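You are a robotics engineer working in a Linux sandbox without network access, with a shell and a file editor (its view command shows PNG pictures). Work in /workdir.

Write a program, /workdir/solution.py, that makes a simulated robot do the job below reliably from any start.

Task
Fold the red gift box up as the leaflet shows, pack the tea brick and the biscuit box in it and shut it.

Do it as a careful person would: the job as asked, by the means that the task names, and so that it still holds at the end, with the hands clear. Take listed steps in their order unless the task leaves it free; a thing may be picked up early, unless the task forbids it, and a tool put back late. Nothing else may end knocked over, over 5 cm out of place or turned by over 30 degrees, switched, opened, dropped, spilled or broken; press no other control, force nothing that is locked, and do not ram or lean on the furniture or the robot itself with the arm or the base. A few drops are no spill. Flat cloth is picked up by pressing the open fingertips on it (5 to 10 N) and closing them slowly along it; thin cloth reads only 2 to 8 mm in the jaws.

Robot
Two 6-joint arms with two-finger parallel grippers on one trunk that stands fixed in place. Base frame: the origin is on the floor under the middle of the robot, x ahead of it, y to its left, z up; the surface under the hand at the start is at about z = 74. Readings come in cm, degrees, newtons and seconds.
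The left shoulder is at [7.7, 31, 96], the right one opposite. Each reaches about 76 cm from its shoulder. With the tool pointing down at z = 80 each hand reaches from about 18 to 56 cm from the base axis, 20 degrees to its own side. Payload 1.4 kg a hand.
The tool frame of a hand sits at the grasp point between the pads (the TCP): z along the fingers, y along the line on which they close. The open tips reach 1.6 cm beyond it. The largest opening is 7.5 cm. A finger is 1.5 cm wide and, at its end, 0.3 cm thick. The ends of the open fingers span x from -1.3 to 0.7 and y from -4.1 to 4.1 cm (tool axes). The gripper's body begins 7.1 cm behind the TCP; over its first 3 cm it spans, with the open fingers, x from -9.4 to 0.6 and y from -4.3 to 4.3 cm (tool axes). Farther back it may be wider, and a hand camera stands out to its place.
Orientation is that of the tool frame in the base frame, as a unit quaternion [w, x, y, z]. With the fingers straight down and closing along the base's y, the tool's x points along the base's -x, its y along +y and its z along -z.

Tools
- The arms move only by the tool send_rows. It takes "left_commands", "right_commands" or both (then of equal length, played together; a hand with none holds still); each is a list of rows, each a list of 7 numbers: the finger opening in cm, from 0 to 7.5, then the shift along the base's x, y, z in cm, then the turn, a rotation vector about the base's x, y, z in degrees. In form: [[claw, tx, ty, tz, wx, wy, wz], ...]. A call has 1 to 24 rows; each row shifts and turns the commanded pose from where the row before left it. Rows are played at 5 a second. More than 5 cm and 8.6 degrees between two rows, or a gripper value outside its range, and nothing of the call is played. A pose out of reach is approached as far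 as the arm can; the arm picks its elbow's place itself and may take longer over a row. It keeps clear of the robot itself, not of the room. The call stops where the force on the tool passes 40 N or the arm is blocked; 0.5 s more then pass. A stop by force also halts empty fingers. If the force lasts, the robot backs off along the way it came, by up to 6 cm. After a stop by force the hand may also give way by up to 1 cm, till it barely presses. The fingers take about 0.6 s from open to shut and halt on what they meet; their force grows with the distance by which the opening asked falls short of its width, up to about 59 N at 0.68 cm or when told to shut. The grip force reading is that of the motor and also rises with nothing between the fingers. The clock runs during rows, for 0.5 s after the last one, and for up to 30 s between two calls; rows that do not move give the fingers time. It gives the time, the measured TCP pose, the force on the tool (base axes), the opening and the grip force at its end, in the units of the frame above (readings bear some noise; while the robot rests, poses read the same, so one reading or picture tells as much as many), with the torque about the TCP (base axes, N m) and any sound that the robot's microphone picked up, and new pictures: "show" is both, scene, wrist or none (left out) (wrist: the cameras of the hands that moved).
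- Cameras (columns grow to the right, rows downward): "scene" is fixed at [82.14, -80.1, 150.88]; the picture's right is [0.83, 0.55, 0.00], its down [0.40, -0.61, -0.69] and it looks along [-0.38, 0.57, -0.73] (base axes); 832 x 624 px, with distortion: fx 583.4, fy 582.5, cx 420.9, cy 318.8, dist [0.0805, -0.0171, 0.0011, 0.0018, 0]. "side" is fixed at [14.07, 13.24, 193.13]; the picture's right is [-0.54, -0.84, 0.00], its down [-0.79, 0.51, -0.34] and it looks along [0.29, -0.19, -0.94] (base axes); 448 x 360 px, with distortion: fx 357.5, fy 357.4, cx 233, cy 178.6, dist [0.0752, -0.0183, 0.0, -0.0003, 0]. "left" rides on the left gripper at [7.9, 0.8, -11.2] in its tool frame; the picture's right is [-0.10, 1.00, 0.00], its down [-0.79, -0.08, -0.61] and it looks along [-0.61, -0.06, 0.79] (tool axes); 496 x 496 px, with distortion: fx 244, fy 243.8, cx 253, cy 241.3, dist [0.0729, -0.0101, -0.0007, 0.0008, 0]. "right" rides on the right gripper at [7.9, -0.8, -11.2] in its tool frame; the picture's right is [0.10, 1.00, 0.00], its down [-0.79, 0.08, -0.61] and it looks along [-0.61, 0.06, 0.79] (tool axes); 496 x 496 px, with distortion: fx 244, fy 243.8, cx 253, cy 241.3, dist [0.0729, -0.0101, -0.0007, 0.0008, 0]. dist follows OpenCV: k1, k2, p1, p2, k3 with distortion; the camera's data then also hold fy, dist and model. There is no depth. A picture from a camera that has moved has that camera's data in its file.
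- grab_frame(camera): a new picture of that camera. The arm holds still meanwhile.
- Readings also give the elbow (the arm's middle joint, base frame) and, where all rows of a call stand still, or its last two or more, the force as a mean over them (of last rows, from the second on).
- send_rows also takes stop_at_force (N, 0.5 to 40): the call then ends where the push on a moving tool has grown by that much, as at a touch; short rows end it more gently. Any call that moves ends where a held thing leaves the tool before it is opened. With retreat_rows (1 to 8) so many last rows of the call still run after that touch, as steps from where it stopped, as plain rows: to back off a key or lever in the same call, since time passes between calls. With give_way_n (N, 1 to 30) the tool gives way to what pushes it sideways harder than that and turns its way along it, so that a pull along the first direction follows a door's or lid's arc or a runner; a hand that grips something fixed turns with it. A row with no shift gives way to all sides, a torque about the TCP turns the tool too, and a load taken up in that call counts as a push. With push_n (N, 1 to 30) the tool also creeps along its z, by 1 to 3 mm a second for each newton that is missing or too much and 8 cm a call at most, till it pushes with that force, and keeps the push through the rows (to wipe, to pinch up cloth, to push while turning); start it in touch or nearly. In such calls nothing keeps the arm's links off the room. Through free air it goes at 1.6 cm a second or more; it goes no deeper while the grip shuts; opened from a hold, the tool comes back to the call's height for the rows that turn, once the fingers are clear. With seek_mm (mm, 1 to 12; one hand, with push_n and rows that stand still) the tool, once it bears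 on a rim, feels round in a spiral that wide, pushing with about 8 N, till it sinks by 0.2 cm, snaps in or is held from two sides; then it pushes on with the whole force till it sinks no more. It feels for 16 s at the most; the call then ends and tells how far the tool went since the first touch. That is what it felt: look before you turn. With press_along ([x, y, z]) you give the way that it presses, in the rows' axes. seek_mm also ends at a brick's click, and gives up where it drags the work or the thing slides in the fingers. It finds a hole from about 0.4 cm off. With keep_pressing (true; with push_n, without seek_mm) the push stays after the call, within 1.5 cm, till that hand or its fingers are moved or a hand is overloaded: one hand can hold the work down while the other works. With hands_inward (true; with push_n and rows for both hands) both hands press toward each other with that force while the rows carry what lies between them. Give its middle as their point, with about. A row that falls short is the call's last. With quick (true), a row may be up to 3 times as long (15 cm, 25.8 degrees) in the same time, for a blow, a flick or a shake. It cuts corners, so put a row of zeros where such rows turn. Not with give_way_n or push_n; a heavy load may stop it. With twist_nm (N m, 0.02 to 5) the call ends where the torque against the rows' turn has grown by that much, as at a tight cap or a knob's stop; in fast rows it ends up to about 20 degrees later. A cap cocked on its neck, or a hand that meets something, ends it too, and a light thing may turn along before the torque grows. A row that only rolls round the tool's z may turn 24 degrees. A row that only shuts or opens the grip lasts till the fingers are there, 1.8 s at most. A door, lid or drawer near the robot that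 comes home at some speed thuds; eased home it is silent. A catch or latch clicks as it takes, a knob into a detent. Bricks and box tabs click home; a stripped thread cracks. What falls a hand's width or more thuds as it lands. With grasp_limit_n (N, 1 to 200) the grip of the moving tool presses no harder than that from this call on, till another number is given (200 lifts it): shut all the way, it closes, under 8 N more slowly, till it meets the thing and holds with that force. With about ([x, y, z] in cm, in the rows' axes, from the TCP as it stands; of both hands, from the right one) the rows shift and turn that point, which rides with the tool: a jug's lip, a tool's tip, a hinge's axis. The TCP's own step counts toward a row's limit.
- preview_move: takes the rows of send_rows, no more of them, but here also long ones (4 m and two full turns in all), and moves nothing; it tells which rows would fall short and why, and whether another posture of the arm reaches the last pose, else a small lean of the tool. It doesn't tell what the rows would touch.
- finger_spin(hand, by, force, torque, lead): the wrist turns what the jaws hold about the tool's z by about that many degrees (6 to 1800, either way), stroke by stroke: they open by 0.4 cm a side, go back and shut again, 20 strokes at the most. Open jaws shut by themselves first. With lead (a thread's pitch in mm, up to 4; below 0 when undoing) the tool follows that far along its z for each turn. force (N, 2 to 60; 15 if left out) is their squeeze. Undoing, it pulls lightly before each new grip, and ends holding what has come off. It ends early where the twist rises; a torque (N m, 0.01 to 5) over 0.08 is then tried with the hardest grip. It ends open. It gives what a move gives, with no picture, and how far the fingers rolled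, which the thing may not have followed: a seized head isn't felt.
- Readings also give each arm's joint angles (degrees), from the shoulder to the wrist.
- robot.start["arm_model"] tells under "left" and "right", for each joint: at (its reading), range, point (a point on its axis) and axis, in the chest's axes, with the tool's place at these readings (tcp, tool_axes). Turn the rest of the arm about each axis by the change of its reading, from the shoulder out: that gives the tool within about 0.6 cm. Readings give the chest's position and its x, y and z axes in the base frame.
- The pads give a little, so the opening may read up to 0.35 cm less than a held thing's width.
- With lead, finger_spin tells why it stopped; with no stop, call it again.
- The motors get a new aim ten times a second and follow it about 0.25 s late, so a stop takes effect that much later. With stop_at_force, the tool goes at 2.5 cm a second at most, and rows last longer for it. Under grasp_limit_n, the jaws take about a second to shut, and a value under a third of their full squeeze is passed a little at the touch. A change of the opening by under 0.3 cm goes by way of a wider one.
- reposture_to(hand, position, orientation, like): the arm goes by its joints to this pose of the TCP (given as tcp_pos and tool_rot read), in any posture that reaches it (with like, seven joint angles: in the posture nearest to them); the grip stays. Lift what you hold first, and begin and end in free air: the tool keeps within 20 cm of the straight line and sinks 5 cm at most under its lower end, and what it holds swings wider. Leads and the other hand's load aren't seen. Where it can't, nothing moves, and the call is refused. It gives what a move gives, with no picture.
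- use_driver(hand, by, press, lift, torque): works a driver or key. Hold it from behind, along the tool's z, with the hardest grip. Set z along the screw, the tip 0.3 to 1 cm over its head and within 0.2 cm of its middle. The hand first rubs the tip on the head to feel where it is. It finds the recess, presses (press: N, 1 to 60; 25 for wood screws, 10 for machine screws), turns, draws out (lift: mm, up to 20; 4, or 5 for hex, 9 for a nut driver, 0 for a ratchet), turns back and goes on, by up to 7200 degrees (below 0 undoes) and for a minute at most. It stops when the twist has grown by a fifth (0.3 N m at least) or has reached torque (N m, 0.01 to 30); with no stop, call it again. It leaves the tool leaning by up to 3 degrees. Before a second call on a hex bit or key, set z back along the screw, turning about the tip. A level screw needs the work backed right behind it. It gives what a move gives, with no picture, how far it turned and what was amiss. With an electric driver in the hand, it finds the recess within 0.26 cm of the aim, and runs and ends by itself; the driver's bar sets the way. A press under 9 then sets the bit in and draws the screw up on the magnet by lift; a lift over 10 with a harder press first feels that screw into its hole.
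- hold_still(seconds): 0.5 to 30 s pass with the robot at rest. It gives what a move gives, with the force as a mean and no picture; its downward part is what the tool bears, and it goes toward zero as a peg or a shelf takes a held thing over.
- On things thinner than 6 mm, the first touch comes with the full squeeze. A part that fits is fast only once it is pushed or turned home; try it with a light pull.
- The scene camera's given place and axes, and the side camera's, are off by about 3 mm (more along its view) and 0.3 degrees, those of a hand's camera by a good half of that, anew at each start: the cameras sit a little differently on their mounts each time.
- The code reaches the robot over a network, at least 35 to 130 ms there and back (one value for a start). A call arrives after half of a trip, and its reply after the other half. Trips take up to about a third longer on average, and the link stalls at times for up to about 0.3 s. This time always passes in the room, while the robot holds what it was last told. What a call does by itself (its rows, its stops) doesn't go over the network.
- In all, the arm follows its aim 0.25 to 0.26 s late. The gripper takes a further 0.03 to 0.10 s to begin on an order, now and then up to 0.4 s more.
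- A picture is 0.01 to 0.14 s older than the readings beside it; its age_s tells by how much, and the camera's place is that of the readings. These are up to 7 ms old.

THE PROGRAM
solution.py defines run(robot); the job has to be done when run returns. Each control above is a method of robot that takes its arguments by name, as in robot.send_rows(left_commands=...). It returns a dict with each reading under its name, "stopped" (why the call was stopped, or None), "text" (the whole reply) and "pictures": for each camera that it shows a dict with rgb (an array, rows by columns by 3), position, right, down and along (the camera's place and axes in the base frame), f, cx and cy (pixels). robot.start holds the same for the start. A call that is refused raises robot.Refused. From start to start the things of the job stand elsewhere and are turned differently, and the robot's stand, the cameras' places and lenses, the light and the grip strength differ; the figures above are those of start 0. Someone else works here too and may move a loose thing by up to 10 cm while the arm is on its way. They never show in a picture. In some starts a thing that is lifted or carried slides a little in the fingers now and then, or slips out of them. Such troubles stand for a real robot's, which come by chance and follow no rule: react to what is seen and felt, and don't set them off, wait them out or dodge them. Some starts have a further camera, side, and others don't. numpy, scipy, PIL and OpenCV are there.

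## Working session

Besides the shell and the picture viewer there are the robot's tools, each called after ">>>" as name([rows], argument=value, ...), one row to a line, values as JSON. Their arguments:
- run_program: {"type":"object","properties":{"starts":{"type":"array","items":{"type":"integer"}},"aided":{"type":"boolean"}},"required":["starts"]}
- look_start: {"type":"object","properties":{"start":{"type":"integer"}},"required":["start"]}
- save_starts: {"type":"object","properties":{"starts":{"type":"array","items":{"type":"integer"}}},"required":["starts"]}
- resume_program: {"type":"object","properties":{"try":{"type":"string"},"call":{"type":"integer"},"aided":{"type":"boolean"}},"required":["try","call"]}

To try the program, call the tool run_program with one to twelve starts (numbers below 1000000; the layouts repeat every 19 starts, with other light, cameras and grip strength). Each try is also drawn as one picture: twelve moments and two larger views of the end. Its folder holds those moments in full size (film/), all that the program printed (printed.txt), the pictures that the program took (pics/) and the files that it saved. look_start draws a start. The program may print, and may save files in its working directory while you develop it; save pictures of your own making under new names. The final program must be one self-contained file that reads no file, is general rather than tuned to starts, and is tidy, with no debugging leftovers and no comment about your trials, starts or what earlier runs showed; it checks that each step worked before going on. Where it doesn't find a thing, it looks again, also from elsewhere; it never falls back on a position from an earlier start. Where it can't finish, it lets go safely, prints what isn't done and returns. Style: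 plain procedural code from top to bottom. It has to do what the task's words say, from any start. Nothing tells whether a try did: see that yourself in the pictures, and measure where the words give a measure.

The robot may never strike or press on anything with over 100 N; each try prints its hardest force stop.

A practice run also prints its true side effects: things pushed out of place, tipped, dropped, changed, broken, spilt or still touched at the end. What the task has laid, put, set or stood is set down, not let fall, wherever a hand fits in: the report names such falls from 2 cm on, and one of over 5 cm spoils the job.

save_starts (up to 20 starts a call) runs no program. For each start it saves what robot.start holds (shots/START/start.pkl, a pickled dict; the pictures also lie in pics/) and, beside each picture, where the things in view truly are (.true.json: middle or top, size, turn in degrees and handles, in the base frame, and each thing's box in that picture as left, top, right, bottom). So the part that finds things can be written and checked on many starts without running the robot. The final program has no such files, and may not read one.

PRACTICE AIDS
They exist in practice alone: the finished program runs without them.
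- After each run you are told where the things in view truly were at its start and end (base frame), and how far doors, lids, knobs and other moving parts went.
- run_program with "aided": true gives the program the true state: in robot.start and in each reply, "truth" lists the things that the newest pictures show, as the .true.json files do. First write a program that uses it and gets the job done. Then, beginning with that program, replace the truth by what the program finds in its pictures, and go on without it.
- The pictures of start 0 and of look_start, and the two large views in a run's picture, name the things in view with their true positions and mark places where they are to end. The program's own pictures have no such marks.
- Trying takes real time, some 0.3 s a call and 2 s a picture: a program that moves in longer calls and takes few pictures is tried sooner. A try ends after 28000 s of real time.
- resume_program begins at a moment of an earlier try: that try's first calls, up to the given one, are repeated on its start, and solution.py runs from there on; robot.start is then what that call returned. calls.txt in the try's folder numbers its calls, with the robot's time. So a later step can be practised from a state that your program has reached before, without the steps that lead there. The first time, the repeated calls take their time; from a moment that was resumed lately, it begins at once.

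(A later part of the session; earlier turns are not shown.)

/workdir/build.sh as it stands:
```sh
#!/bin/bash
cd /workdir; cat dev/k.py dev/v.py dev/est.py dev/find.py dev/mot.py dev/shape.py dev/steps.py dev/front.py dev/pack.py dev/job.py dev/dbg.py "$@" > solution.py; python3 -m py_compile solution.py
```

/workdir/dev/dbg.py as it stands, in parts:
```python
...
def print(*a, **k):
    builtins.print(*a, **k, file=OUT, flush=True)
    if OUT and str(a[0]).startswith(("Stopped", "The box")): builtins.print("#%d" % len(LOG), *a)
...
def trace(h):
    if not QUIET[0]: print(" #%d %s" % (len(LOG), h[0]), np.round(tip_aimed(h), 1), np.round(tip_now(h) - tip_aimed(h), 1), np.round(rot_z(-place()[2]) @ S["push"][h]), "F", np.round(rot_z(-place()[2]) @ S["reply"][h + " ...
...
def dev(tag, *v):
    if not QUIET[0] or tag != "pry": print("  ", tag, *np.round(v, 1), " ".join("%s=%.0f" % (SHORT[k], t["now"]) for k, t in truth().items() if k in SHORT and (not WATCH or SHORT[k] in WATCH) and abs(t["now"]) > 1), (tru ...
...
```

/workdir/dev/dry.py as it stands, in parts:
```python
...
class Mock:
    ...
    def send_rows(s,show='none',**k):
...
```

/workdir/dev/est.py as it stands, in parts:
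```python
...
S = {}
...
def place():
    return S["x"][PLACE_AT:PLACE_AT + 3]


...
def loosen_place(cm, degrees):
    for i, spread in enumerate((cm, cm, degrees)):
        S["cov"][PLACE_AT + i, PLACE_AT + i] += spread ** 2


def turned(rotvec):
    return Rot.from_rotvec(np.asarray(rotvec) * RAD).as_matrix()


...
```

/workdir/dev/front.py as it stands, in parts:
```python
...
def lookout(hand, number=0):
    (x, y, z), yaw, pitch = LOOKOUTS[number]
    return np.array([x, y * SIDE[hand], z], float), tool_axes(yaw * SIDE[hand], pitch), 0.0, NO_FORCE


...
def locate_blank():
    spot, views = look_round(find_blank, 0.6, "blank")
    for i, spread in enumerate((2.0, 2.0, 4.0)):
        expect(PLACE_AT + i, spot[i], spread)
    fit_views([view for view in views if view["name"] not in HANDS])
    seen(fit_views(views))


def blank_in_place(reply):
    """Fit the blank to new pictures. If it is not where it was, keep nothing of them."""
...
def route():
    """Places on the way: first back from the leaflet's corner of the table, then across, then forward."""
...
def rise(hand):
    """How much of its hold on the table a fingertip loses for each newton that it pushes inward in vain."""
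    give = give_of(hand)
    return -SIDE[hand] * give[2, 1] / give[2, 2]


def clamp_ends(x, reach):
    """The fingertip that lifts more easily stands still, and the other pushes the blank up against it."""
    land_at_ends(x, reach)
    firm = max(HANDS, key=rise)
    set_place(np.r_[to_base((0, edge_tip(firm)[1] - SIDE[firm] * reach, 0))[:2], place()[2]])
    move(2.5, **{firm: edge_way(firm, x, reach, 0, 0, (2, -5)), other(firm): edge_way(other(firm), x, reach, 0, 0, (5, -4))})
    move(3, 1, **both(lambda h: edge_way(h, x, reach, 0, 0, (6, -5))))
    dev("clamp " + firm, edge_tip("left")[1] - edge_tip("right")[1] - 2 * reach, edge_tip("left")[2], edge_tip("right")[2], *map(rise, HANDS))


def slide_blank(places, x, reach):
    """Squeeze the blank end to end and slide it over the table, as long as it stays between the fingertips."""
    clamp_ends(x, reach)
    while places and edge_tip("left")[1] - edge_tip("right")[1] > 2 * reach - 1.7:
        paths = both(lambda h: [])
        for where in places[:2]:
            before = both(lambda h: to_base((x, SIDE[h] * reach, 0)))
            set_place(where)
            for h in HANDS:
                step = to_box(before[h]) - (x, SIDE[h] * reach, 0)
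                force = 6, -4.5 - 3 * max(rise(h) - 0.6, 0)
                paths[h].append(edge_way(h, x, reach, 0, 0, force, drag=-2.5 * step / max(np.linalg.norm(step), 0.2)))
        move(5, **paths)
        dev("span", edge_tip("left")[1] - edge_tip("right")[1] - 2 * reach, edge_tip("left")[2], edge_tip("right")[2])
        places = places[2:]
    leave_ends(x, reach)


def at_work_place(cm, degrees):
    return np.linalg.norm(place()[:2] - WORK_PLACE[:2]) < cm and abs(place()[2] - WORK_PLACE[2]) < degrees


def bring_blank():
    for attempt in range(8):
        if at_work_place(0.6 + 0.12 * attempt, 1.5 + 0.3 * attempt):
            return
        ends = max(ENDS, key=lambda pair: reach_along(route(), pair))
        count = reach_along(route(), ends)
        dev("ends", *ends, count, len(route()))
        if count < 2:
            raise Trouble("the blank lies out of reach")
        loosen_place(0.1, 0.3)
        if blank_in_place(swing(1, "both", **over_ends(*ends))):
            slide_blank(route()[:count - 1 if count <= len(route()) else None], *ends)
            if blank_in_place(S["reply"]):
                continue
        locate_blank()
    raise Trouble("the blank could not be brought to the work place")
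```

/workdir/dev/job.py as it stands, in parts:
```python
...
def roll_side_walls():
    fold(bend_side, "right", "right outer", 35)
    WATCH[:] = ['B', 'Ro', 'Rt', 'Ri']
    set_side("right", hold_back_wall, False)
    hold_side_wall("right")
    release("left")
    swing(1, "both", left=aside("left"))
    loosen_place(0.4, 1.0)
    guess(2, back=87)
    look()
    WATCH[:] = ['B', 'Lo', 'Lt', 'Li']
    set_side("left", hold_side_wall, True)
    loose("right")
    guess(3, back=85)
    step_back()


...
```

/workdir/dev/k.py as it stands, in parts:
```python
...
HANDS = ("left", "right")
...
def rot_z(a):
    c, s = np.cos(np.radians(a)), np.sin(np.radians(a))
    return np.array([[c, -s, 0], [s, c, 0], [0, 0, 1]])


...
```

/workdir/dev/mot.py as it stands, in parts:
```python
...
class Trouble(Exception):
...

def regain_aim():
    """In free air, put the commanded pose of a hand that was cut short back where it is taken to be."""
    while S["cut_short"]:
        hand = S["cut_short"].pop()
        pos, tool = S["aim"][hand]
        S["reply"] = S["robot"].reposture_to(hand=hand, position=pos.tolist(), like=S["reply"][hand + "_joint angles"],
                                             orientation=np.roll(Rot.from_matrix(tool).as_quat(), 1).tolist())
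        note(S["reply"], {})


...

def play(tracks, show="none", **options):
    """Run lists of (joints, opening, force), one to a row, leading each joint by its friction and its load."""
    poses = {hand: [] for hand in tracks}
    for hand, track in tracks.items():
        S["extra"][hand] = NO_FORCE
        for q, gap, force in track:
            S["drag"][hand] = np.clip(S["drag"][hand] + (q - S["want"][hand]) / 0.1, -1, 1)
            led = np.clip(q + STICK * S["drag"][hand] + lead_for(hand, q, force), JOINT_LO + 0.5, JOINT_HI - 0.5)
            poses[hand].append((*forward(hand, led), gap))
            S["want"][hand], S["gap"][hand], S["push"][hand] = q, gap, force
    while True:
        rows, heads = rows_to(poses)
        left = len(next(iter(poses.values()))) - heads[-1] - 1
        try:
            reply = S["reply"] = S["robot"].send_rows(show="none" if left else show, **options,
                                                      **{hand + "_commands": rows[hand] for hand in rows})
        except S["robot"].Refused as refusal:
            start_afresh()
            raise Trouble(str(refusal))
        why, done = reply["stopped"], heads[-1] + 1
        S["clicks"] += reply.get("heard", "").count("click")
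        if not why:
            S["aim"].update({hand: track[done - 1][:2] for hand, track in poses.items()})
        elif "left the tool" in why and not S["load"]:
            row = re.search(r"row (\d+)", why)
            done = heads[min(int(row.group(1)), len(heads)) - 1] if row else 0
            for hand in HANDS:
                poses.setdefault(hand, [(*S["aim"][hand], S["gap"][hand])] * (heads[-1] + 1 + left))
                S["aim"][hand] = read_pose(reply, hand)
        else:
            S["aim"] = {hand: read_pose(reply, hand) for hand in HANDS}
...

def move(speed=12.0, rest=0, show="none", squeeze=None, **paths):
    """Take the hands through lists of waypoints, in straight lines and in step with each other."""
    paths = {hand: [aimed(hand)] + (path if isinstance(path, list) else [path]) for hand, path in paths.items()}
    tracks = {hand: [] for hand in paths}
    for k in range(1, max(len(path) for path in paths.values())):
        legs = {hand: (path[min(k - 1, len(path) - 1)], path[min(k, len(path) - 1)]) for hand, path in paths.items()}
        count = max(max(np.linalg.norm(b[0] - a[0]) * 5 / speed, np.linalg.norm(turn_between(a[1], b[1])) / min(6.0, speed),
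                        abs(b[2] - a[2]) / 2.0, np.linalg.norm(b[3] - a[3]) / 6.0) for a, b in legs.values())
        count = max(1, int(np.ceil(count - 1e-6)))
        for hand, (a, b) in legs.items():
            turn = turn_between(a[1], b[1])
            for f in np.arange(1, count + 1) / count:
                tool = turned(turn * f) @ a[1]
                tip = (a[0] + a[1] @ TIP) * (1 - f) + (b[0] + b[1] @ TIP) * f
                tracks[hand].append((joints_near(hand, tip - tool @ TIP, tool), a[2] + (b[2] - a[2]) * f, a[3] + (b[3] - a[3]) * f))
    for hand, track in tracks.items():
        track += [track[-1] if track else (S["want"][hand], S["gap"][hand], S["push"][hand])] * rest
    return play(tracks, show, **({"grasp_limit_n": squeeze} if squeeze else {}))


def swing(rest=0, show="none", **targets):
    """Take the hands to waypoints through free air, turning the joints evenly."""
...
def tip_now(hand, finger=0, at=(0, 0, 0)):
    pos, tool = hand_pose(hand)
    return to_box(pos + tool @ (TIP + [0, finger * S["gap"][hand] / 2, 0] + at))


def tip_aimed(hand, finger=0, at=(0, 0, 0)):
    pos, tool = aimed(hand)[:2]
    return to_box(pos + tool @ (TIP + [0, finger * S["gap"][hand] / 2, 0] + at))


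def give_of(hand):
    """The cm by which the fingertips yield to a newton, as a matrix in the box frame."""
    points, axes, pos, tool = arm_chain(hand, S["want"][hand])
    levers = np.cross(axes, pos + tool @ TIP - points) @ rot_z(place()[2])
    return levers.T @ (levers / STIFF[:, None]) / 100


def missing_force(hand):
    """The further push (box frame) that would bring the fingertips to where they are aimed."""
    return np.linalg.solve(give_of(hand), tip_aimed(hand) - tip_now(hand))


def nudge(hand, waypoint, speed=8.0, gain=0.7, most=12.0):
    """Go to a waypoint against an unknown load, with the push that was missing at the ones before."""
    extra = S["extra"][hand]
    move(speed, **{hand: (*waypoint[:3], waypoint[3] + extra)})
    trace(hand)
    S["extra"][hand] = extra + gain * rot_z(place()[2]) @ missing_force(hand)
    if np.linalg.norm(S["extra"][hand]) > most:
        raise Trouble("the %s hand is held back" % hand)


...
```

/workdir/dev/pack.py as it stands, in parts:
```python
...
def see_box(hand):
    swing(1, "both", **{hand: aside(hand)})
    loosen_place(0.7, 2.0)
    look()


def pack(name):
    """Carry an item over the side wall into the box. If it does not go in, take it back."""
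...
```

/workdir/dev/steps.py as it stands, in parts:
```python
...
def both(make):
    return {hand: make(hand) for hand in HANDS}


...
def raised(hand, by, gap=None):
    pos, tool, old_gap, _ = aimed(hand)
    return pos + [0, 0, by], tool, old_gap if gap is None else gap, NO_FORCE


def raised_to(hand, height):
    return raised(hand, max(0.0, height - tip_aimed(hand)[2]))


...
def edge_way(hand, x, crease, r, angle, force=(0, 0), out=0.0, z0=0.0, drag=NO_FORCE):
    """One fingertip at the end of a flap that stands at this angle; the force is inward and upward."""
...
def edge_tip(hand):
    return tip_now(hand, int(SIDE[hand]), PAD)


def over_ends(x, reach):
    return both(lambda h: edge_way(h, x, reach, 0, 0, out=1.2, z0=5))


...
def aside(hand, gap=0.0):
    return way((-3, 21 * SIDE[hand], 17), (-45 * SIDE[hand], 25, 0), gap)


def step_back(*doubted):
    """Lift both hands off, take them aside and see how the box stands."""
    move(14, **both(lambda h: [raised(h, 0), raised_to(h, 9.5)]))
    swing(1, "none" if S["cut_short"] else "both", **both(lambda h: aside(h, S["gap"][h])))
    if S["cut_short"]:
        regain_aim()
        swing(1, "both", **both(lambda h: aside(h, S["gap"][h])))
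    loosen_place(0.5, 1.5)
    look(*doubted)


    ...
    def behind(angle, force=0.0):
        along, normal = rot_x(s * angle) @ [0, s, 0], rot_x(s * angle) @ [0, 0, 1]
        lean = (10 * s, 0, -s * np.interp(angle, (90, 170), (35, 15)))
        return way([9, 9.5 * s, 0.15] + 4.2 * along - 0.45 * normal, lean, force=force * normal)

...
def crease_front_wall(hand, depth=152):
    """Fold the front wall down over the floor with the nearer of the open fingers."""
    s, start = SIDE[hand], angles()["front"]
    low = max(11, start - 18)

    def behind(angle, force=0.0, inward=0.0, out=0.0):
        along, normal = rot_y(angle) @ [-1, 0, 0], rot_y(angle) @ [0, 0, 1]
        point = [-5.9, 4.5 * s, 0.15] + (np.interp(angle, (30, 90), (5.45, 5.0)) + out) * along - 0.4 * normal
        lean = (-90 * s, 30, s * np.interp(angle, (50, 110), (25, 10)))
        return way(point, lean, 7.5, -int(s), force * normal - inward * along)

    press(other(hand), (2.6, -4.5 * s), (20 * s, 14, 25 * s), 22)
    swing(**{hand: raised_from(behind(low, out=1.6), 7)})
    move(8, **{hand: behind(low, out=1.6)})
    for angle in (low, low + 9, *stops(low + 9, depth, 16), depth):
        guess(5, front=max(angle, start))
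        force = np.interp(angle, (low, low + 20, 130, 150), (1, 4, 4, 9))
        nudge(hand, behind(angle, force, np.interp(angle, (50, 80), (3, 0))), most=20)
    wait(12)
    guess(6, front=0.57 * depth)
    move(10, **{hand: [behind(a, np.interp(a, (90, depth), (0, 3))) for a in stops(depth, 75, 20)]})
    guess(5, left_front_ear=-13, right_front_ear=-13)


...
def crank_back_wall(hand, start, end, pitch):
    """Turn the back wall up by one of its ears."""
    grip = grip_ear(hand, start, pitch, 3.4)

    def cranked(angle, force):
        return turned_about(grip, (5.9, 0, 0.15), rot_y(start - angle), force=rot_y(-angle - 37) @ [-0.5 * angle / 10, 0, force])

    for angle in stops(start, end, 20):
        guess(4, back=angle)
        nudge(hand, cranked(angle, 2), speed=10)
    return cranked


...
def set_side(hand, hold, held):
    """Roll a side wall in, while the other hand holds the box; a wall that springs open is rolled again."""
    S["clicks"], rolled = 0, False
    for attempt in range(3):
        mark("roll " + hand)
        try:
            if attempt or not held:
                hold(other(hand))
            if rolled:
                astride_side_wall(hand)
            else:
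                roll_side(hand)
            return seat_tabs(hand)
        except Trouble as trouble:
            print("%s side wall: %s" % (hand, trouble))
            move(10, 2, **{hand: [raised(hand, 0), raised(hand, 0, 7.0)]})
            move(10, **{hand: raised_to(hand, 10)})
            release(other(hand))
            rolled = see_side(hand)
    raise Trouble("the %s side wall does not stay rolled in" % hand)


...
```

```bash
cd /workdir; for f in mot steps front pack job; do cp dev/$f.py dev/${f}_067.py; done
python3 - <<'E'
import re
def sub(f,a,b,n=1):
    s=open(f).read(); assert s.count(a)>=1,(f,a); 
    if n==1: assert s.count(a)==1,(f,a,s.count(a))
    open(f,'w').write(s.replace(a,b))
sub('dev/mot.py','''def nudge(hand, waypoint, speed=8.0, gain=0.7, most=12.0):
    """Go to a waypoint against an unknown load, with the push that was missing at the ones before."""
    extra = S["extra"][hand]
    move(speed, **{hand: (*waypoint[:3], waypoint[3] + extra)})
    trace(hand)
    S["extra"][hand] = extra + gain * rot_z(place()[2]) @ missing_force(hand)
    if np.linalg.norm(S["extra"][hand]) > most:
        raise Trouble("the %s hand is held back" % hand)
''','''def nudge(hand, waypoint, speed, most):
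    """Go to a waypoint against an unknown load, with the push that was missing at the ones before."""
    extra = S["extra"][hand]
    move(speed, **{hand: (*waypoint[:3], waypoint[3] + extra)})
    trace(hand)
    extra = extra + 0.7 * rot_z(place()[2]) @ missing_force(hand)
    S["extra"][hand] = extra * most / max(np.linalg.norm(extra), most)
''')
sub('dev/steps.py','nudge(hand, behind(angle, force, np.interp(angle, (50, 80), (3, 0))), most=20)','nudge(hand, behind(angle, force, np.interp(angle, (50, 80), (3, 0))), 8, 16)')
sub('dev/steps.py','nudge(hand, cranked(angle, 2), speed=10)','nudge(hand, cranked(angle, 2), 10, 7)')
sub('dev/mot.py','def move(speed=12.0, rest=0, show="none", squeeze=None, **paths):','def move(speed, rest=0, show="none", **paths):')
sub('dev/mot.py','''play(tracks, show, **({"grasp_limit_n": squeeze} if squeeze else {}))''','play(tracks, show)')
sub('dev/mot.py','def play(tracks, show="none", **options):','def play(tracks, show):')
sub('dev/mot.py','''send_rows(show="none" if left else show, **options,
''','''send_rows(show="none" if left else show,
''')
sub('dev/mot.py','''        S["clicks"] += reply.get("heard", "").count("click")
''','''        S["clicks"] += reply.get("heard", "").count("click")
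        S["adrift"].update(HANDS if why else ())
''')
sub('dev/mot.py','''put the commanded pose of a hand that was cut short back where it is taken to be."""''','''put the commanded pose of a hand that was stopped or cut short back where it is taken to be."""''')
for f in ('mot','steps','est'): sub('dev/%s.py'%f,'cut_short','adrift',0)
sub('dev/front.py','''    clamp_ends(x, reach)
    while places and edge_tip("left")[1] - edge_tip("right")[1] > 2 * reach - 1.7:
''','''    def squeezing(hand):
        return edge_way(hand, x, reach, 0, 0, (6, -4.5 - 3 * max(rise(hand) - 0.6, 0)), drag=drags[hand])

    def still_held():
        return edge_tip("left")[1] - edge_tip("right")[1] > 2 * reach - 1.7

    clamp_ends(x, reach)
    held_at, drags = both(lambda h: edge_tip(h)[0]), {}
    while places and still_held():
''')
sub('dev/front.py','''                force = 6, -4.5 - 3 * max(rise(h) - 0.6, 0)
                paths[h].append(edge_way(h, x, reach, 0, 0, force, drag=-2.5 * step / max(np.linalg.norm(step), 0.2)))
''','''                drags[h] = -2.5 * step / max(np.linalg.norm(step), 0.2)
                paths[h].append(squeezing(h))
''')
sub('dev/front.py','''        places = places[2:]
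''','''        places = places[2:]
    for _ in range(2):
        lag = both(lambda h: held_at[h] - edge_tip(h)[0])
        dev("lag", *lag.values())
        if still_held() and at_work_place(0.1, 0.1) and max(map(abs, lag.values())) > 0.4:
            for h in HANDS:
                drags[h][0] += np.clip(0.8 * lag[h] * np.linalg.inv(give_of(h))[0, 0], -4, 4)
            move(3, 1, **both(squeezing))
''')
E
cat > dev/e9.py <<'E'
def main():
    locate_blank()
    def err(tag):
        swing(**both(lambda h: lookout(h)))
        swing(2, **both(lambda h: aside(h)))
        builtins.print(tag, *[np.round(tip_now(h) - tip_aimed(h), 2) for h in HANDS], S["reply"]["time_s"])
    err("first"); err("again")
    for h in HANDS: S["aim"][h] = (S["aim"][h][0] + [0.5, -0.6, 0.7], turned([1, -1.5, 1]) @ S["aim"][h][1])
    err("offset")
    S["adrift"].update(HANDS)
    t = S["reply"]["time_s"]
    regain_aim()
    builtins.print({k: v for k, v in S["reply"].items() if k == "text"}, S["reply"]["time_s"] - t)
    builtins.print("after", *[np.round(tip_now(h) - tip_aimed(h), 2) for h in HANDS])
    err("regained"); err("again")
E
./build.sh dev/e9.py; grep -n "adrift" dev/mot.py dev/steps.py dev/est.py
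```

```text
dev/mot.py:81:        S["adrift"].update(hand for hand in HANDS if hand in key)
dev/mot.py:89:    while S["adrift"]:
dev/mot.py:90:        hand = S["adrift"].pop()
dev/mot.py:124:        S["adrift"].update(HANDS if why else ())
dev/steps.py:153:    swing(1, "none" if S["adrift"] else "both", **both(lambda h: aside(h, S["gap"][h])))
dev/steps.py:154:    if S["adrift"]:
dev/est.py:25:    S.update(robot=robot, reply=robot.start, load=None, shut=False, clicks=0, tries=0, spot={}, adrift=set(), x=np.zeros(STATE_SIZE),
```

>>> run_program(starts=[3], aided=true)

```text
start 3: the program ran to its end; ended at 35 s after 13 calls; force stops 0; side effects: none; picture: runs/068_start3/film.png
truly, at the start (base frame, cm): red gift box middle [35.1, -14.7, 74.1], turned -58.0 degrees; tea brick middle [51.1, 18.2, 75.0], turned -71.0 degrees; red gift box inside top [35.5, -14.5, 74.3], turned -58.0 degrees; biscuit box middle [43.1, -44.6, 74.9], turned -135.0 degrees; red gift box right front ear middle [33.9, -29.8, 74.1], turned to -0.0 degrees (shut 90.0, open 0.0); red gift box front wall middle [27.4, -19.5, 74.1], turned to 0.0 degrees (shut 90.0, open 0.0); red gift box right outer wall middle [42.1, -25.8, 74.1], turned to -0.0 degrees (shut 90.0, open 0.0); red gift box right wall top middle [44.0, -28.8, 74.1], turned to 0.0 degrees (shut 90.0, open 0.0); red gift box right inner wall middle [45.9, -31.8, 74.1], turned to 0.0 degrees (shut 90.0, open 0.0); red gift box right back ear middle [49.2, -20.2, 74.1], turned to 0.0 degrees (shut 90.0, open 0.0); red gift box left front ear middle [21.1, -9.2, 74.1], turned to -0.0 degrees (shut 90.0, open 0.0); red gift box back wall middle [42.9, -9.8, 74.1], turned to -0.0 degrees (shut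 90.0, open 0.0); red gift box left outer wall middle [28.2, -3.6, 74.1], turned to -0.0 degrees (shut 90.0, open 0.0); red gift box right lid wing middle [56.5, -14.5, 74.1], turned to 0.0 degrees (shut 90.0, open 0.0); red gift box left wall top middle [26.3, -0.6, 74.1], turned to 0.0 degrees (shut 90.0, open 0.0); red gift box left inner wall middle [24.4, 2.4, 74.1], turned to 0.0 degrees (shut 90.0, open 0.0)
truly, at the end (base frame, cm): red gift box middle [35.1, -14.7, 74.1], turned -58.0 degrees; tea brick middle [51.1, 18.2, 75.0], turned -71.0 degrees; red gift box inside top [35.5, -14.5, 74.3], turned -58.0 degrees; biscuit box middle [43.1, -44.6, 74.9], turned -135.0 degrees; red gift box right inner wall middle [45.9, -31.8, 74.1], turned to 0.0 degrees (shut 90.0, open 0.0); red gift box left inner wall middle [24.4, 2.4, 74.1], turned to 0.0 degrees (shut 90.0, open 0.0); red gift box right wall top middle [44.0, -28.8, 74.1], turned to 0.0 degrees (shut 90.0, open 0.0); red gift box left wall top middle [26.3, -0.6, 74.1], turned to 0.0 degrees (shut 90.0, open 0.0); red gift box right outer wall middle [42.1, -25.8, 74.1], turned to -0.0 degrees (shut 90.0, open 0.0); red gift box left outer wall middle [28.2, -3.6, 74.1], turned to -0.0 degrees (shut 90.0, open 0.0); red gift box right front ear middle [33.9, -29.8, 74.1], turned to -0.0 degrees (shut 90.0, open 0.0); red gift box left front ear middle [21.1, -9.2, 74.1], turned to -0.0 degrees (shut 90.0, open 0.0); red gift box right back ear middle [49.2, -20.2, 74.1], turned to 0.0 degrees (shut 90.0, open 0.0); red gift box left back ear middle [36.3, 0.4, 74.1], turned to 0.0 degrees (shut 90.0, open 0.0); red gift box front wall middle [27.4, -19.5, 74.1], turned to 0.0 degrees (shut 90.0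, open 0.0); red gift box right lid wing middle [56.5, -14.5, 74.1], turned to 0.0 degrees (shut 90.0, open 0.0)
truly, parts that move: red gift box right front ear turns from 90 (shut) to 0 (open) degrees: -0 at the start, -0 to -0 on the way, -0 at the end; red gift box front wall turns from 90 (shut) to 0 (open) degrees: 0 at the start, 0 to 0 on the way, 0 at the end; red gift box right outer wall turns from 90 (shut) to 0 (open) degrees: -0 at the start, -0 to -0 on the way, -0 at the end; red gift box right wall top turns from 90 (shut) to 0 (open) degrees: 0 at the start, 0 to 0 on the way, 0 at the end; red gift box right inner wall turns from 90 (shut) to 0 (open) degrees: 0 at the start, 0 to 0 on the way, 0 at the end; red gift box right back ear turns from 90 (shut) to 0 (open) degrees: 0 at the start, 0 to 0 on the way, 0 at the end; red gift box left front ear turns from 90 (shut) to 0 (open) degrees: -0 at the start, -0 to -0 on the way, -0 at the end; red gift box back wall turns from 90 (shut) to 0 (open) degrees: -0 at the start, -0 to -0 on the way, -0 at the end
first [-0.06  0.14 -0.38] [ 0.    0.16 -0.19] 7.6
again [-0.12  0.24 -0.45] [-0.06 -0.02 -0.06] 14.0
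offset [-0.18  0.99 -1.53] [-0.3   0.87 -0.92] 20.4
{'text': 'time_s: 22.1\nleft_tcp_pos: [20.76, 1.24, 92.13]\nleft_tool_rot: [0.205, 0.101, 0.973, -0.031]\nleft_ft_force: [-1.1, 1.6, -0.9]\nleft_torque: [-0.05, 0.04, -0.02]\nleft_finger_gap: 0.0\nleft_grip_force: 42.7\nleft_joint angles: [66.4, 4.3, 0.0, 113.4, 47.0, 108.6, 52.0]\nleft_elbow: [7.46, 26.35, 122.13]\nright_tcp_pos: [43.75, -34.55, 92.14]\nright_tool_rot: [0.159, -0.621, 0.757, 0.128]\nright_ft_force: [-2.8, 1.6, -0.2]\nright_torque: [-0.02, 0.04, -0.01]\nright_finger_gap: 0.01\nright_grip_force: 42.8\nright_joint angles: [-10.8, 24.3, 0.0, 87.6, 67.8, 66.4, -89.5]\nright_elbow: [18.42, -32.44, 119.97]\nchest position: [-0.0, -0.01, 96.01]\nchest axes: [[1.0, 0.0, 0.0], [0.0, 1.0, 0.0], [0.0, 0.0, 1.0]]'} 1.7000000000000028
after [ 0.03  0.24 -0.63] [-0.06  0.04 -0.12]
regained [-0.26  0.06 -0.17] [-0.19  0.08 -0.12] 28.6
again [-0.06  0.28 -0.15] [-0.08  0.09 -0.1 ] 35.0
```

```bash
cd /workdir; python3 - <<'E'
def sub(f,a,b,n=1):
    s=open(f).read(); assert s.count(a)>=1,(f,a); 
    if n==1: assert s.count(a)==1,(f,a,s.count(a))
    open(f,'w').write(s.replace(a,b))
sub('dev/mot.py','def regain_aim():','def regain_aim(hands):')
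sub('dev/mot.py','''    while S["adrift"]:
        hand = S["adrift"].pop()
''','''    for hand in sorted(S["adrift"].intersection(hands)):
        S["adrift"].remove(hand)
''')
sub('dev/steps.py','''def step_back(*doubted):
    """Lift both hands off, take them aside and see how the box stands."""
    move(14, **both(lambda h: [raised(h, 0), raised_to(h, 9.5)]))
    swing(1, "none" if S["adrift"] else "both", **both(lambda h: aside(h, S["gap"][h])))
    if S["adrift"]:
        regain_aim()
        swing(1, "both", **both(lambda h: aside(h, S["gap"][h])))
    loosen_place(0.5, 1.5)
''','''def go_aside(*hands):
    """Take hands out of the way, and take pictures from there."""
    targets = {hand: aside(hand, S["gap"][hand]) for hand in hands}
    if S["adrift"].intersection(hands):
        swing(**targets)
        regain_aim(hands)
    swing(1, "both", **targets)


def lift_off():
    move(14, **both(lambda h: [raised(h, 0), raised_to(h, 9.5)]))


def step_back(*doubted):
    """Lift both hands off, take them aside and see how the box stands."""
    lift_off()
    go_aside(*HANDS)
    loosen_place(0.5, 1.5)
''')
sub('dev/job.py','''    swing(1, "both", left=aside("left"))
''','''    go_aside("left")
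''')
sub('dev/pack.py','''    swing(1, "both", **{hand: aside(hand)})
''','''    go_aside(hand)
''')
sub('dev/front.py','''            move(10, **{hand: raised_to(hand, 10)})
''','''            move(10, **{hand: raised_to(hand, 10)})
            regain_aim(HANDS)
''')
sub('dev/front.py','''        if blank_in_place(swing(1, "both", **over_ends(*ends))):
            slide_blank(route()[:count - 1 if count <= len(route()) else None], *ends)
            if blank_in_place(S["reply"]):
                continue
''','''        try:
            if blank_in_place(swing(1, "both", **over_ends(*ends))):
                slide_blank(route()[:count - 1 if count <= len(route()) else None], *ends)
                if blank_in_place(S["reply"]):
                    continue
        except Trouble as trouble:
            print("blank: %s" % trouble)
            lift_off()
            regain_aim(HANDS)
''')
E
grep -n "aside(" dev/*.py | grep -v "_0\|e9\|old" ; ./build.sh; for s in 3 10; do python3 dev/dry.py $s 2>&1 | tail -8; done
```

```text
dev/e_190.py:5:    loose('left',4); move(10,left=way((-1,9.5,10),(0,40,0),4)); swing(1,'both',left=aside('left')); loosen_place(.4,1); guess(2,back=87); look()
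dev/front.py:138:def set_aside(name, grip, pitch):
dev/front.py:151:    set_aside(name, *pick_up(name))
dev/job.py:49:    go_aside("left")
dev/pack.py:78:    go_aside(hand)
dev/pack.py:89:        set_aside(name, grip, pitch)
dev/pack.py:97:            set_aside(name, spot_under(hand), PACK_PITCH)
dev/steps.py:146:def aside(hand, gap=0.0):
dev/steps.py:150:def go_aside(*hands):
dev/steps.py:152:    targets = {hand: aside(hand, S["gap"][hand]) for hand in hands}
dev/steps.py:166:    go_aside(*HANDS)
dry calls 346 time 708
CARD 0.4 right grip right front ear 88 of 2 | press(other(hand), (-0.3, -5.2 * s), (0, 27, 9 * s), 15)
CARD 0.4 right grip right front ear 88 of 7 | move(14, **both(lambda h: [raised(h, 0), raised_to(h, 9.5)]))
BEAM 2.9 left grip 4 of 5 | move(8, **{hand: behind(low, out=1.6)})
EASED grip_ear 1064 left 1.9 (10, 72, 36, 87, 86, 10)
EASED grip_ear 1065 left 1.9 (10, 72, 36, 87, 86, 10)
dry calls 343 time 702
CARD 0.4 right grip right front ear 88 of 2 | press(other(hand), (-0.3, -5.2 * s), (0, 27, 9 * s), 15)
CARD 0.4 right grip right front ear 88 of 7 | move(14, **both(lambda h: [raised(h, 0), raised_to(h, 9.5)]))
BEAM 2.9 left grip 4 of 5 | move(8, **{hand: behind(low, out=1.6)})
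EASED grip_ear 1064 left 1.9 (10, 72, 36, 87, 86, 10)
EASED grip_ear 1065 left 1.9 (10, 72, 36, 87, 86, 10)
```

>>> run_program(starts=[91,92,93,94,95,96,97,98,99,100,101,102], aided=true)

```text
start 91: the program ran to its end; ended at 777 s after 399 calls; force stops 1, the hardest at 40 N; side effects: none; picture: runs/069_start91/film.png
truly, at the start (base frame, cm): red gift box middle [35.0, -0.3, 74.1], turned -92.0 degrees; tea brick middle [48.7, 19.1, 75.0], turned -80.0 degrees; red gift box inside top [35.4, -0.3, 74.3], turned -92.0 degrees; biscuit box middle [49.3, -28.4, 74.9], turned -14.0 degrees; red gift box left inner wall middle [35.6, 19.9, 74.1], turned to 0.0 degrees (shut 90.0, open 0.0); red gift box right inner wall middle [34.5, -20.5, 74.1], turned to 0.0 degrees (shut 90.0, open 0.0); red gift box left wall top middle [35.5, 16.4, 74.1], turned to 0.0 degrees (shut 90.0, open 0.0); red gift box right wall top middle [34.6, -17.0, 74.1], turned to 0.0 degrees (shut 90.0, open 0.0); red gift box left front ear middle [26.4, 12.1, 74.1], turned to -0.0 degrees (shut 90.0, open 0.0); red gift box left outer wall middle [35.4, 12.8, 74.1], turned to -0.0 degrees (shut 90.0, open 0.0); red gift box right front ear middle [25.7, -12.2, 74.1], turned to -0.0 degrees (shut 90.0, open 0.0); red gift box right outer wall middle [34.7, -13.4, 74.1], turned to -0.0 degrees (shut 90.0, open 0.0); red gift box left back ear middle [44.4, 11.6, 74.1], turned to 0.0 degrees (shut 90.0, open 0.0)
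truly, at the end (base frame, cm): red gift box middle [37.5, 12.1, 74.1], turned -93.0 degrees; tea brick middle [38.8, 15.2, 75.3], turned -2.0 degrees; red gift box inside top [37.9, 12.1, 74.3], turned -93.0 degrees; biscuit box middle [37.8, 8.4, 75.2], turned -3.0 degrees; red gift box left wall top middle [37.9, 21.6, 80.7], turned to 89.3 degrees (shut 90.0, open 0.0); red gift box right wall top middle [37.0, 2.6, 80.7], turned to 81.2 degrees (shut 90.0, open 0.0); red gift box left front ear middle [34.5, 21.8, 77.3], turned to 89.5 degrees (shut 90.0, open 0.0); red gift box left outer wall middle [37.9, 22.0, 77.4], turned to 89.5 degrees (shut 90.0, open 0.0); red gift box left inner wall middle [37.9, 21.2, 77.5], turned to 90.1 degrees (shut 90.0, open 0.0); red gift box right outer wall middle [37.0, 2.3, 77.4], turned to 89.6 degrees (shut 90.0, open 0.0); red gift box left lid wing middle [38.6, 20.5, 78.0], turned to 97.4 degrees (shut 90.0, open 0.0); red gift box right inner wall middle [37.1, 3.0, 77.6], turned to 98.0 degrees (shut 90.0, open 0.0); red gift box right front ear middle [33.7, 2.8, 77.3], turned to 89.5 degrees (shut 90.0, open 0.0); red gift box right lid wing middle [37.9, 3.7, 78.0], turned to 97.7 degrees (shut 90.0, open 0.0); red gift box left back ear middle [41.4, 21.5, 77.5], turned to 89.5 degrees (shut 90.0, open 0.0); red gift box right back ear middle [40.6, 2.4, 77.5], turned to 89.5 degrees (shut 90.0, open 0.0)
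truly, parts that move: red gift box left inner wall turns from 90 (shut) to 0 (open) degrees: 0 at the start, 0 to 110.5 on the way, 90.1 at the end; red gift box right inner wall turns from 90 (shut) to 0 (open) degrees: 0 at the start, 0 to 109.1 on the way, 98 at the end; red gift box left wall top turns from 90 (shut) to 0 (open) degrees: 0 at the start, 0 to 97.8 on the way, 89.3 at the end; red gift box right wall top turns from 90 (shut) to 0 (open) degrees: 0 at the start, 0 to 96 on the way, 81.2 at the end; red gift box left front ear turns from 90 (shut) to 0 (open) degrees: -0 at the start, -27.9 to 153.1 on the way, 89.5 at the end; red gift box left outer wall turns from 90 (shut) to 0 (open) degrees: -0 at the start, -0.1 to 90.4 on the way, 89.5 at the end; red gift box right front ear turns from 90 (shut) to 0 (open) degrees: -0 at the start, -27.9 to 153.5 on the way, 89.5 at the end; red gift box right outer wall turns from 90 (shut) to 0 (open) degrees: -0 at the start, -0.1 to 92.7 on the way, 89.6 at the end
#399 The box is folded, packed and shut.

start 92: the program ran to its end; ended at 746 s after 372 calls; force stops 0; side effects: none; picture: runs/069_start92/film.png
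truly, at the start (base frame, cm): red gift box middle [35.0, -1.1, 74.1], turned -78.0 degrees; tea brick middle [60.4, 24.1, 75.0], turned 52.0 degrees; red gift box inside top [35.4, -1.0, 74.3], turned -78.0 degrees; biscuit box middle [55.7, -26.5, 74.9], turned -47.0 degrees; red gift box left inner wall middle [30.8, 18.7, 74.1], turned to 0.0 degrees (shut 90.0, open 0.0); red gift box right inner wall middle [39.1, -20.9, 74.1], turned to 0.0 degrees (shut 90.0, open 0.0); red gift box left wall top middle [31.6, 15.2, 74.1], turned to 0.0 degrees (shut 90.0, open 0.0); red gift box right wall top middle [38.4, -17.4, 74.1], turned to 0.0 degrees (shut 90.0, open 0.0); red gift box left outer wall middle [32.3, 11.7, 74.1], turned to -0.0 degrees (shut 90.0, open 0.0); red gift box left back ear middle [41.3, 12.6, 74.1], turned to 0.0 degrees (shut 90.0, open 0.0); red gift box right front ear middle [28.6, -14.8, 74.1], turned to -0.0 degrees (shut 90.0, open 0.0); red gift box left front ear middle [23.7, 8.9, 74.1], turned to -0.0 degrees (shut 90.0, open 0.0); red gift box right outer wall middle [37.6, -13.9, 74.1], turned to -0.0 degrees (shut 90.0, open 0.0)
truly, at the end (base frame, cm): red gift box middle [37.6, 11.7, 74.1], turned -94.0 degrees; tea brick middle [38.7, 14.7, 75.3], turned -4.0 degrees; red gift box right wall top middle [36.9, 2.2, 80.7], turned to 87.7 degrees (shut 90.0, open 0.0); red gift box left wall top middle [38.3, 21.2, 80.7], turned to 87.6 degrees (shut 90.0, open 0.0); red gift box right outer wall middle [36.9, 1.8, 77.4], turned to 89.6 degrees (shut 90.0, open 0.0); red gift box left front ear middle [35.0, 21.4, 77.3], turned to 89.5 degrees (shut 90.0, open 0.0); red gift box left outer wall middle [38.3, 21.5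, 77.4], turned to 89.6 degrees (shut 90.0, open 0.0); red gift box right inner wall middle [36.9, 2.6, 77.5], turned to 91.7 degrees (shut 90.0, open 0.0); red gift box right front ear middle [33.6, 2.4, 77.3], turned to 89.5 degrees (shut 90.0, open 0.0); red gift box left inner wall middle [38.3, 20.8, 77.5], turned to 91.7 degrees (shut 90.0, open 0.0); red gift box right back ear middle [40.5, 1.9, 77.5], turned to 89.6 degrees (shut 90.0, open 0.0); red gift box right lid wing middle [37.8, 3.3, 78.0], turned to 97.7 degrees (shut 90.0, open 0.0); red gift box left lid wing middle [39.1, 20.0, 78.0], turned to 97.9 degrees (shut 90.0, open 0.0); red gift box left back ear middle [41.9, 20.9, 77.5], turned to 89.5 degrees (shut 90.0, open 0.0); red gift box lid middle [38.4, 11.6, 80.4], turned to 98.0 degrees (shut 90.0, open 0.0); red gift box front wall middle [31.7, 12.1, 77.4], turned to 89.1 degrees (shut 90.0, open 0.0)
truly, parts that move: red gift box left inner wall turns from 90 (shut) to 0 (open) degrees: 0 at the start, 0 to 109.8 on the way, 91.7 at the end; red gift box right inner wall turns from 90 (shut) to 0 (open) degrees: 0 at the start, 0 to 102.6 on the way, 91.7 at the end; red gift box left wall top turns from 90 (shut) to 0 (open) degrees: 0 at the start, 0 to 99.3 on the way, 87.6 at the end; red gift box right wall top turns from 90 (shut) to 0 (open) degrees: 0 at the start, 0 to 98.8 on the way, 87.7 at the end; red gift box left outer wall turns from 90 (shut) to 0 (open) degrees: -0 at the start, -0.1 to 90.4 on the way, 89.6 at the end; red gift box left back ear turns from 90 (shut) to 0 (open) degrees: 0 at the start, 0 to 170.8 on the way, 89.5 at the end; red gift box right front ear turns from 90 (shut) to 0 (open) degrees: -0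 at the start, -26 to 152.8 on the way, 89.5 at the end; red gift box left front ear turns from 90 (shut) to 0 (open) degrees: -0 at the start, -26 to 153 on the way, 89.5 at the end
#372 The box is folded, packed and shut.

start 93: the program ran to its end; ended at 780 s after 396 calls; force stops 0; side effects: none; picture: runs/069_start93/film.png
truly, at the start (base frame, cm): red gift box middle [40.6, 3.0, 74.1], turned -60.0 degrees; tea brick middle [52.3, 37.4, 75.0], turned 82.0 degrees; red gift box inside top [41.0, 3.2, 74.3], turned -60.0 degrees; biscuit box middle [48.9, -27.9, 74.9], turned 1.0 degrees; red gift box left wall top middle [32.3, 17.4, 74.1], turned to 0.0 degrees (shut 90.0, open 0.0); red gift box left outer wall middle [34.1, 14.3, 74.1], turned to -0.0 degrees (shut 90.0, open 0.0); red gift box left inner wall middle [30.5, 20.5, 74.1], turned to 0.0 degrees (shut 90.0, open 0.0); red gift box right front ear middle [38.8, -12.0, 74.1], turned to -0.0 degrees (shut 90.0, open 0.0); red gift box left back ear middle [42.4, 18.0, 74.1], turned to 0.0 degrees (shut 90.0, open 0.0); red gift box front wall middle [32.7, -1.6, 74.1], turned to 0.0 degrees (shut 90.0, open 0.0); red gift box left front ear middle [26.7, 9.0, 74.1], turned to -0.0 degrees (shut 90.0, open 0.0); red gift box right outer wall middle [47.1, -8.4, 74.1], turned to -0.0 degrees (shut 90.0, open 0.0); red gift box right wall top middle [48.9, -11.5, 74.1], turned to 0.0 degrees (shut 90.0, open 0.0); red gift box left lid wing middle [50.8, 21.7, 74.1], turned to 0.0 degrees (shut 90.0, open 0.0); red gift box back wall middle [48.6, 7.5, 74.1], turned to -0.0 degrees (shut 90.0, open 0.0); red gift box right inner wall middle [50.7, -14.5, 74.1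], turned to 0.0 degrees (shut 90.0, open 0.0)
truly, at the end (base frame, cm): red gift box middle [38.1, 11.0, 74.1], turned -94.0 degrees; red gift box inside top [38.5, 11.0, 74.3], turned -94.0 degrees; biscuit box middle [38.3, 7.2, 75.2], turned -4.0 degrees; red gift box left wall top middle [38.8, 20.5, 80.6], turned to 93.4 degrees (shut 90.0, open 0.0); red gift box right wall top middle [37.4, 1.5, 80.7], turned to 83.5 degrees (shut 90.0, open 0.0); red gift box left front ear middle [35.5, 20.7, 77.3], turned to 89.5 degrees (shut 90.0, open 0.0); red gift box left outer wall middle [38.8, 20.8, 77.4], turned to 89.6 degrees (shut 90.0, open 0.0); red gift box right outer wall middle [37.4, 1.2, 77.4], turned to 89.6 degrees (shut 90.0, open 0.0); red gift box left inner wall middle [38.8, 20.1, 77.4], turned to 85.9 degrees (shut 90.0, open 0.0); red gift box right inner wall middle [37.5, 1.9, 77.5], turned to 95.9 degrees (shut 90.0, open 0.0); red gift box left lid wing middle [39.4, 19.3, 78.0], turned to 97.5 degrees (shut 90.0, open 0.0); red gift box right lid wing middle [38.2, 2.6, 78.0], turned to 97.4 degrees (shut 90.0, open 0.0); red gift box right back ear middle [40.9, 1.2, 77.5], turned to 89.5 degrees (shut 90.0, open 0.0); red gift box left back ear middle [42.3, 20.2, 77.5], turned to 89.5 degrees (shut 90.0, open 0.0); red gift box lid middle [38.8, 10.9, 80.4], turned to 97.0 degrees (shut 90.0, open 0.0); red gift box front wall middle [32.2, 11.4, 77.4], turned to 88.9 degrees (shut 90.0, open 0.0)
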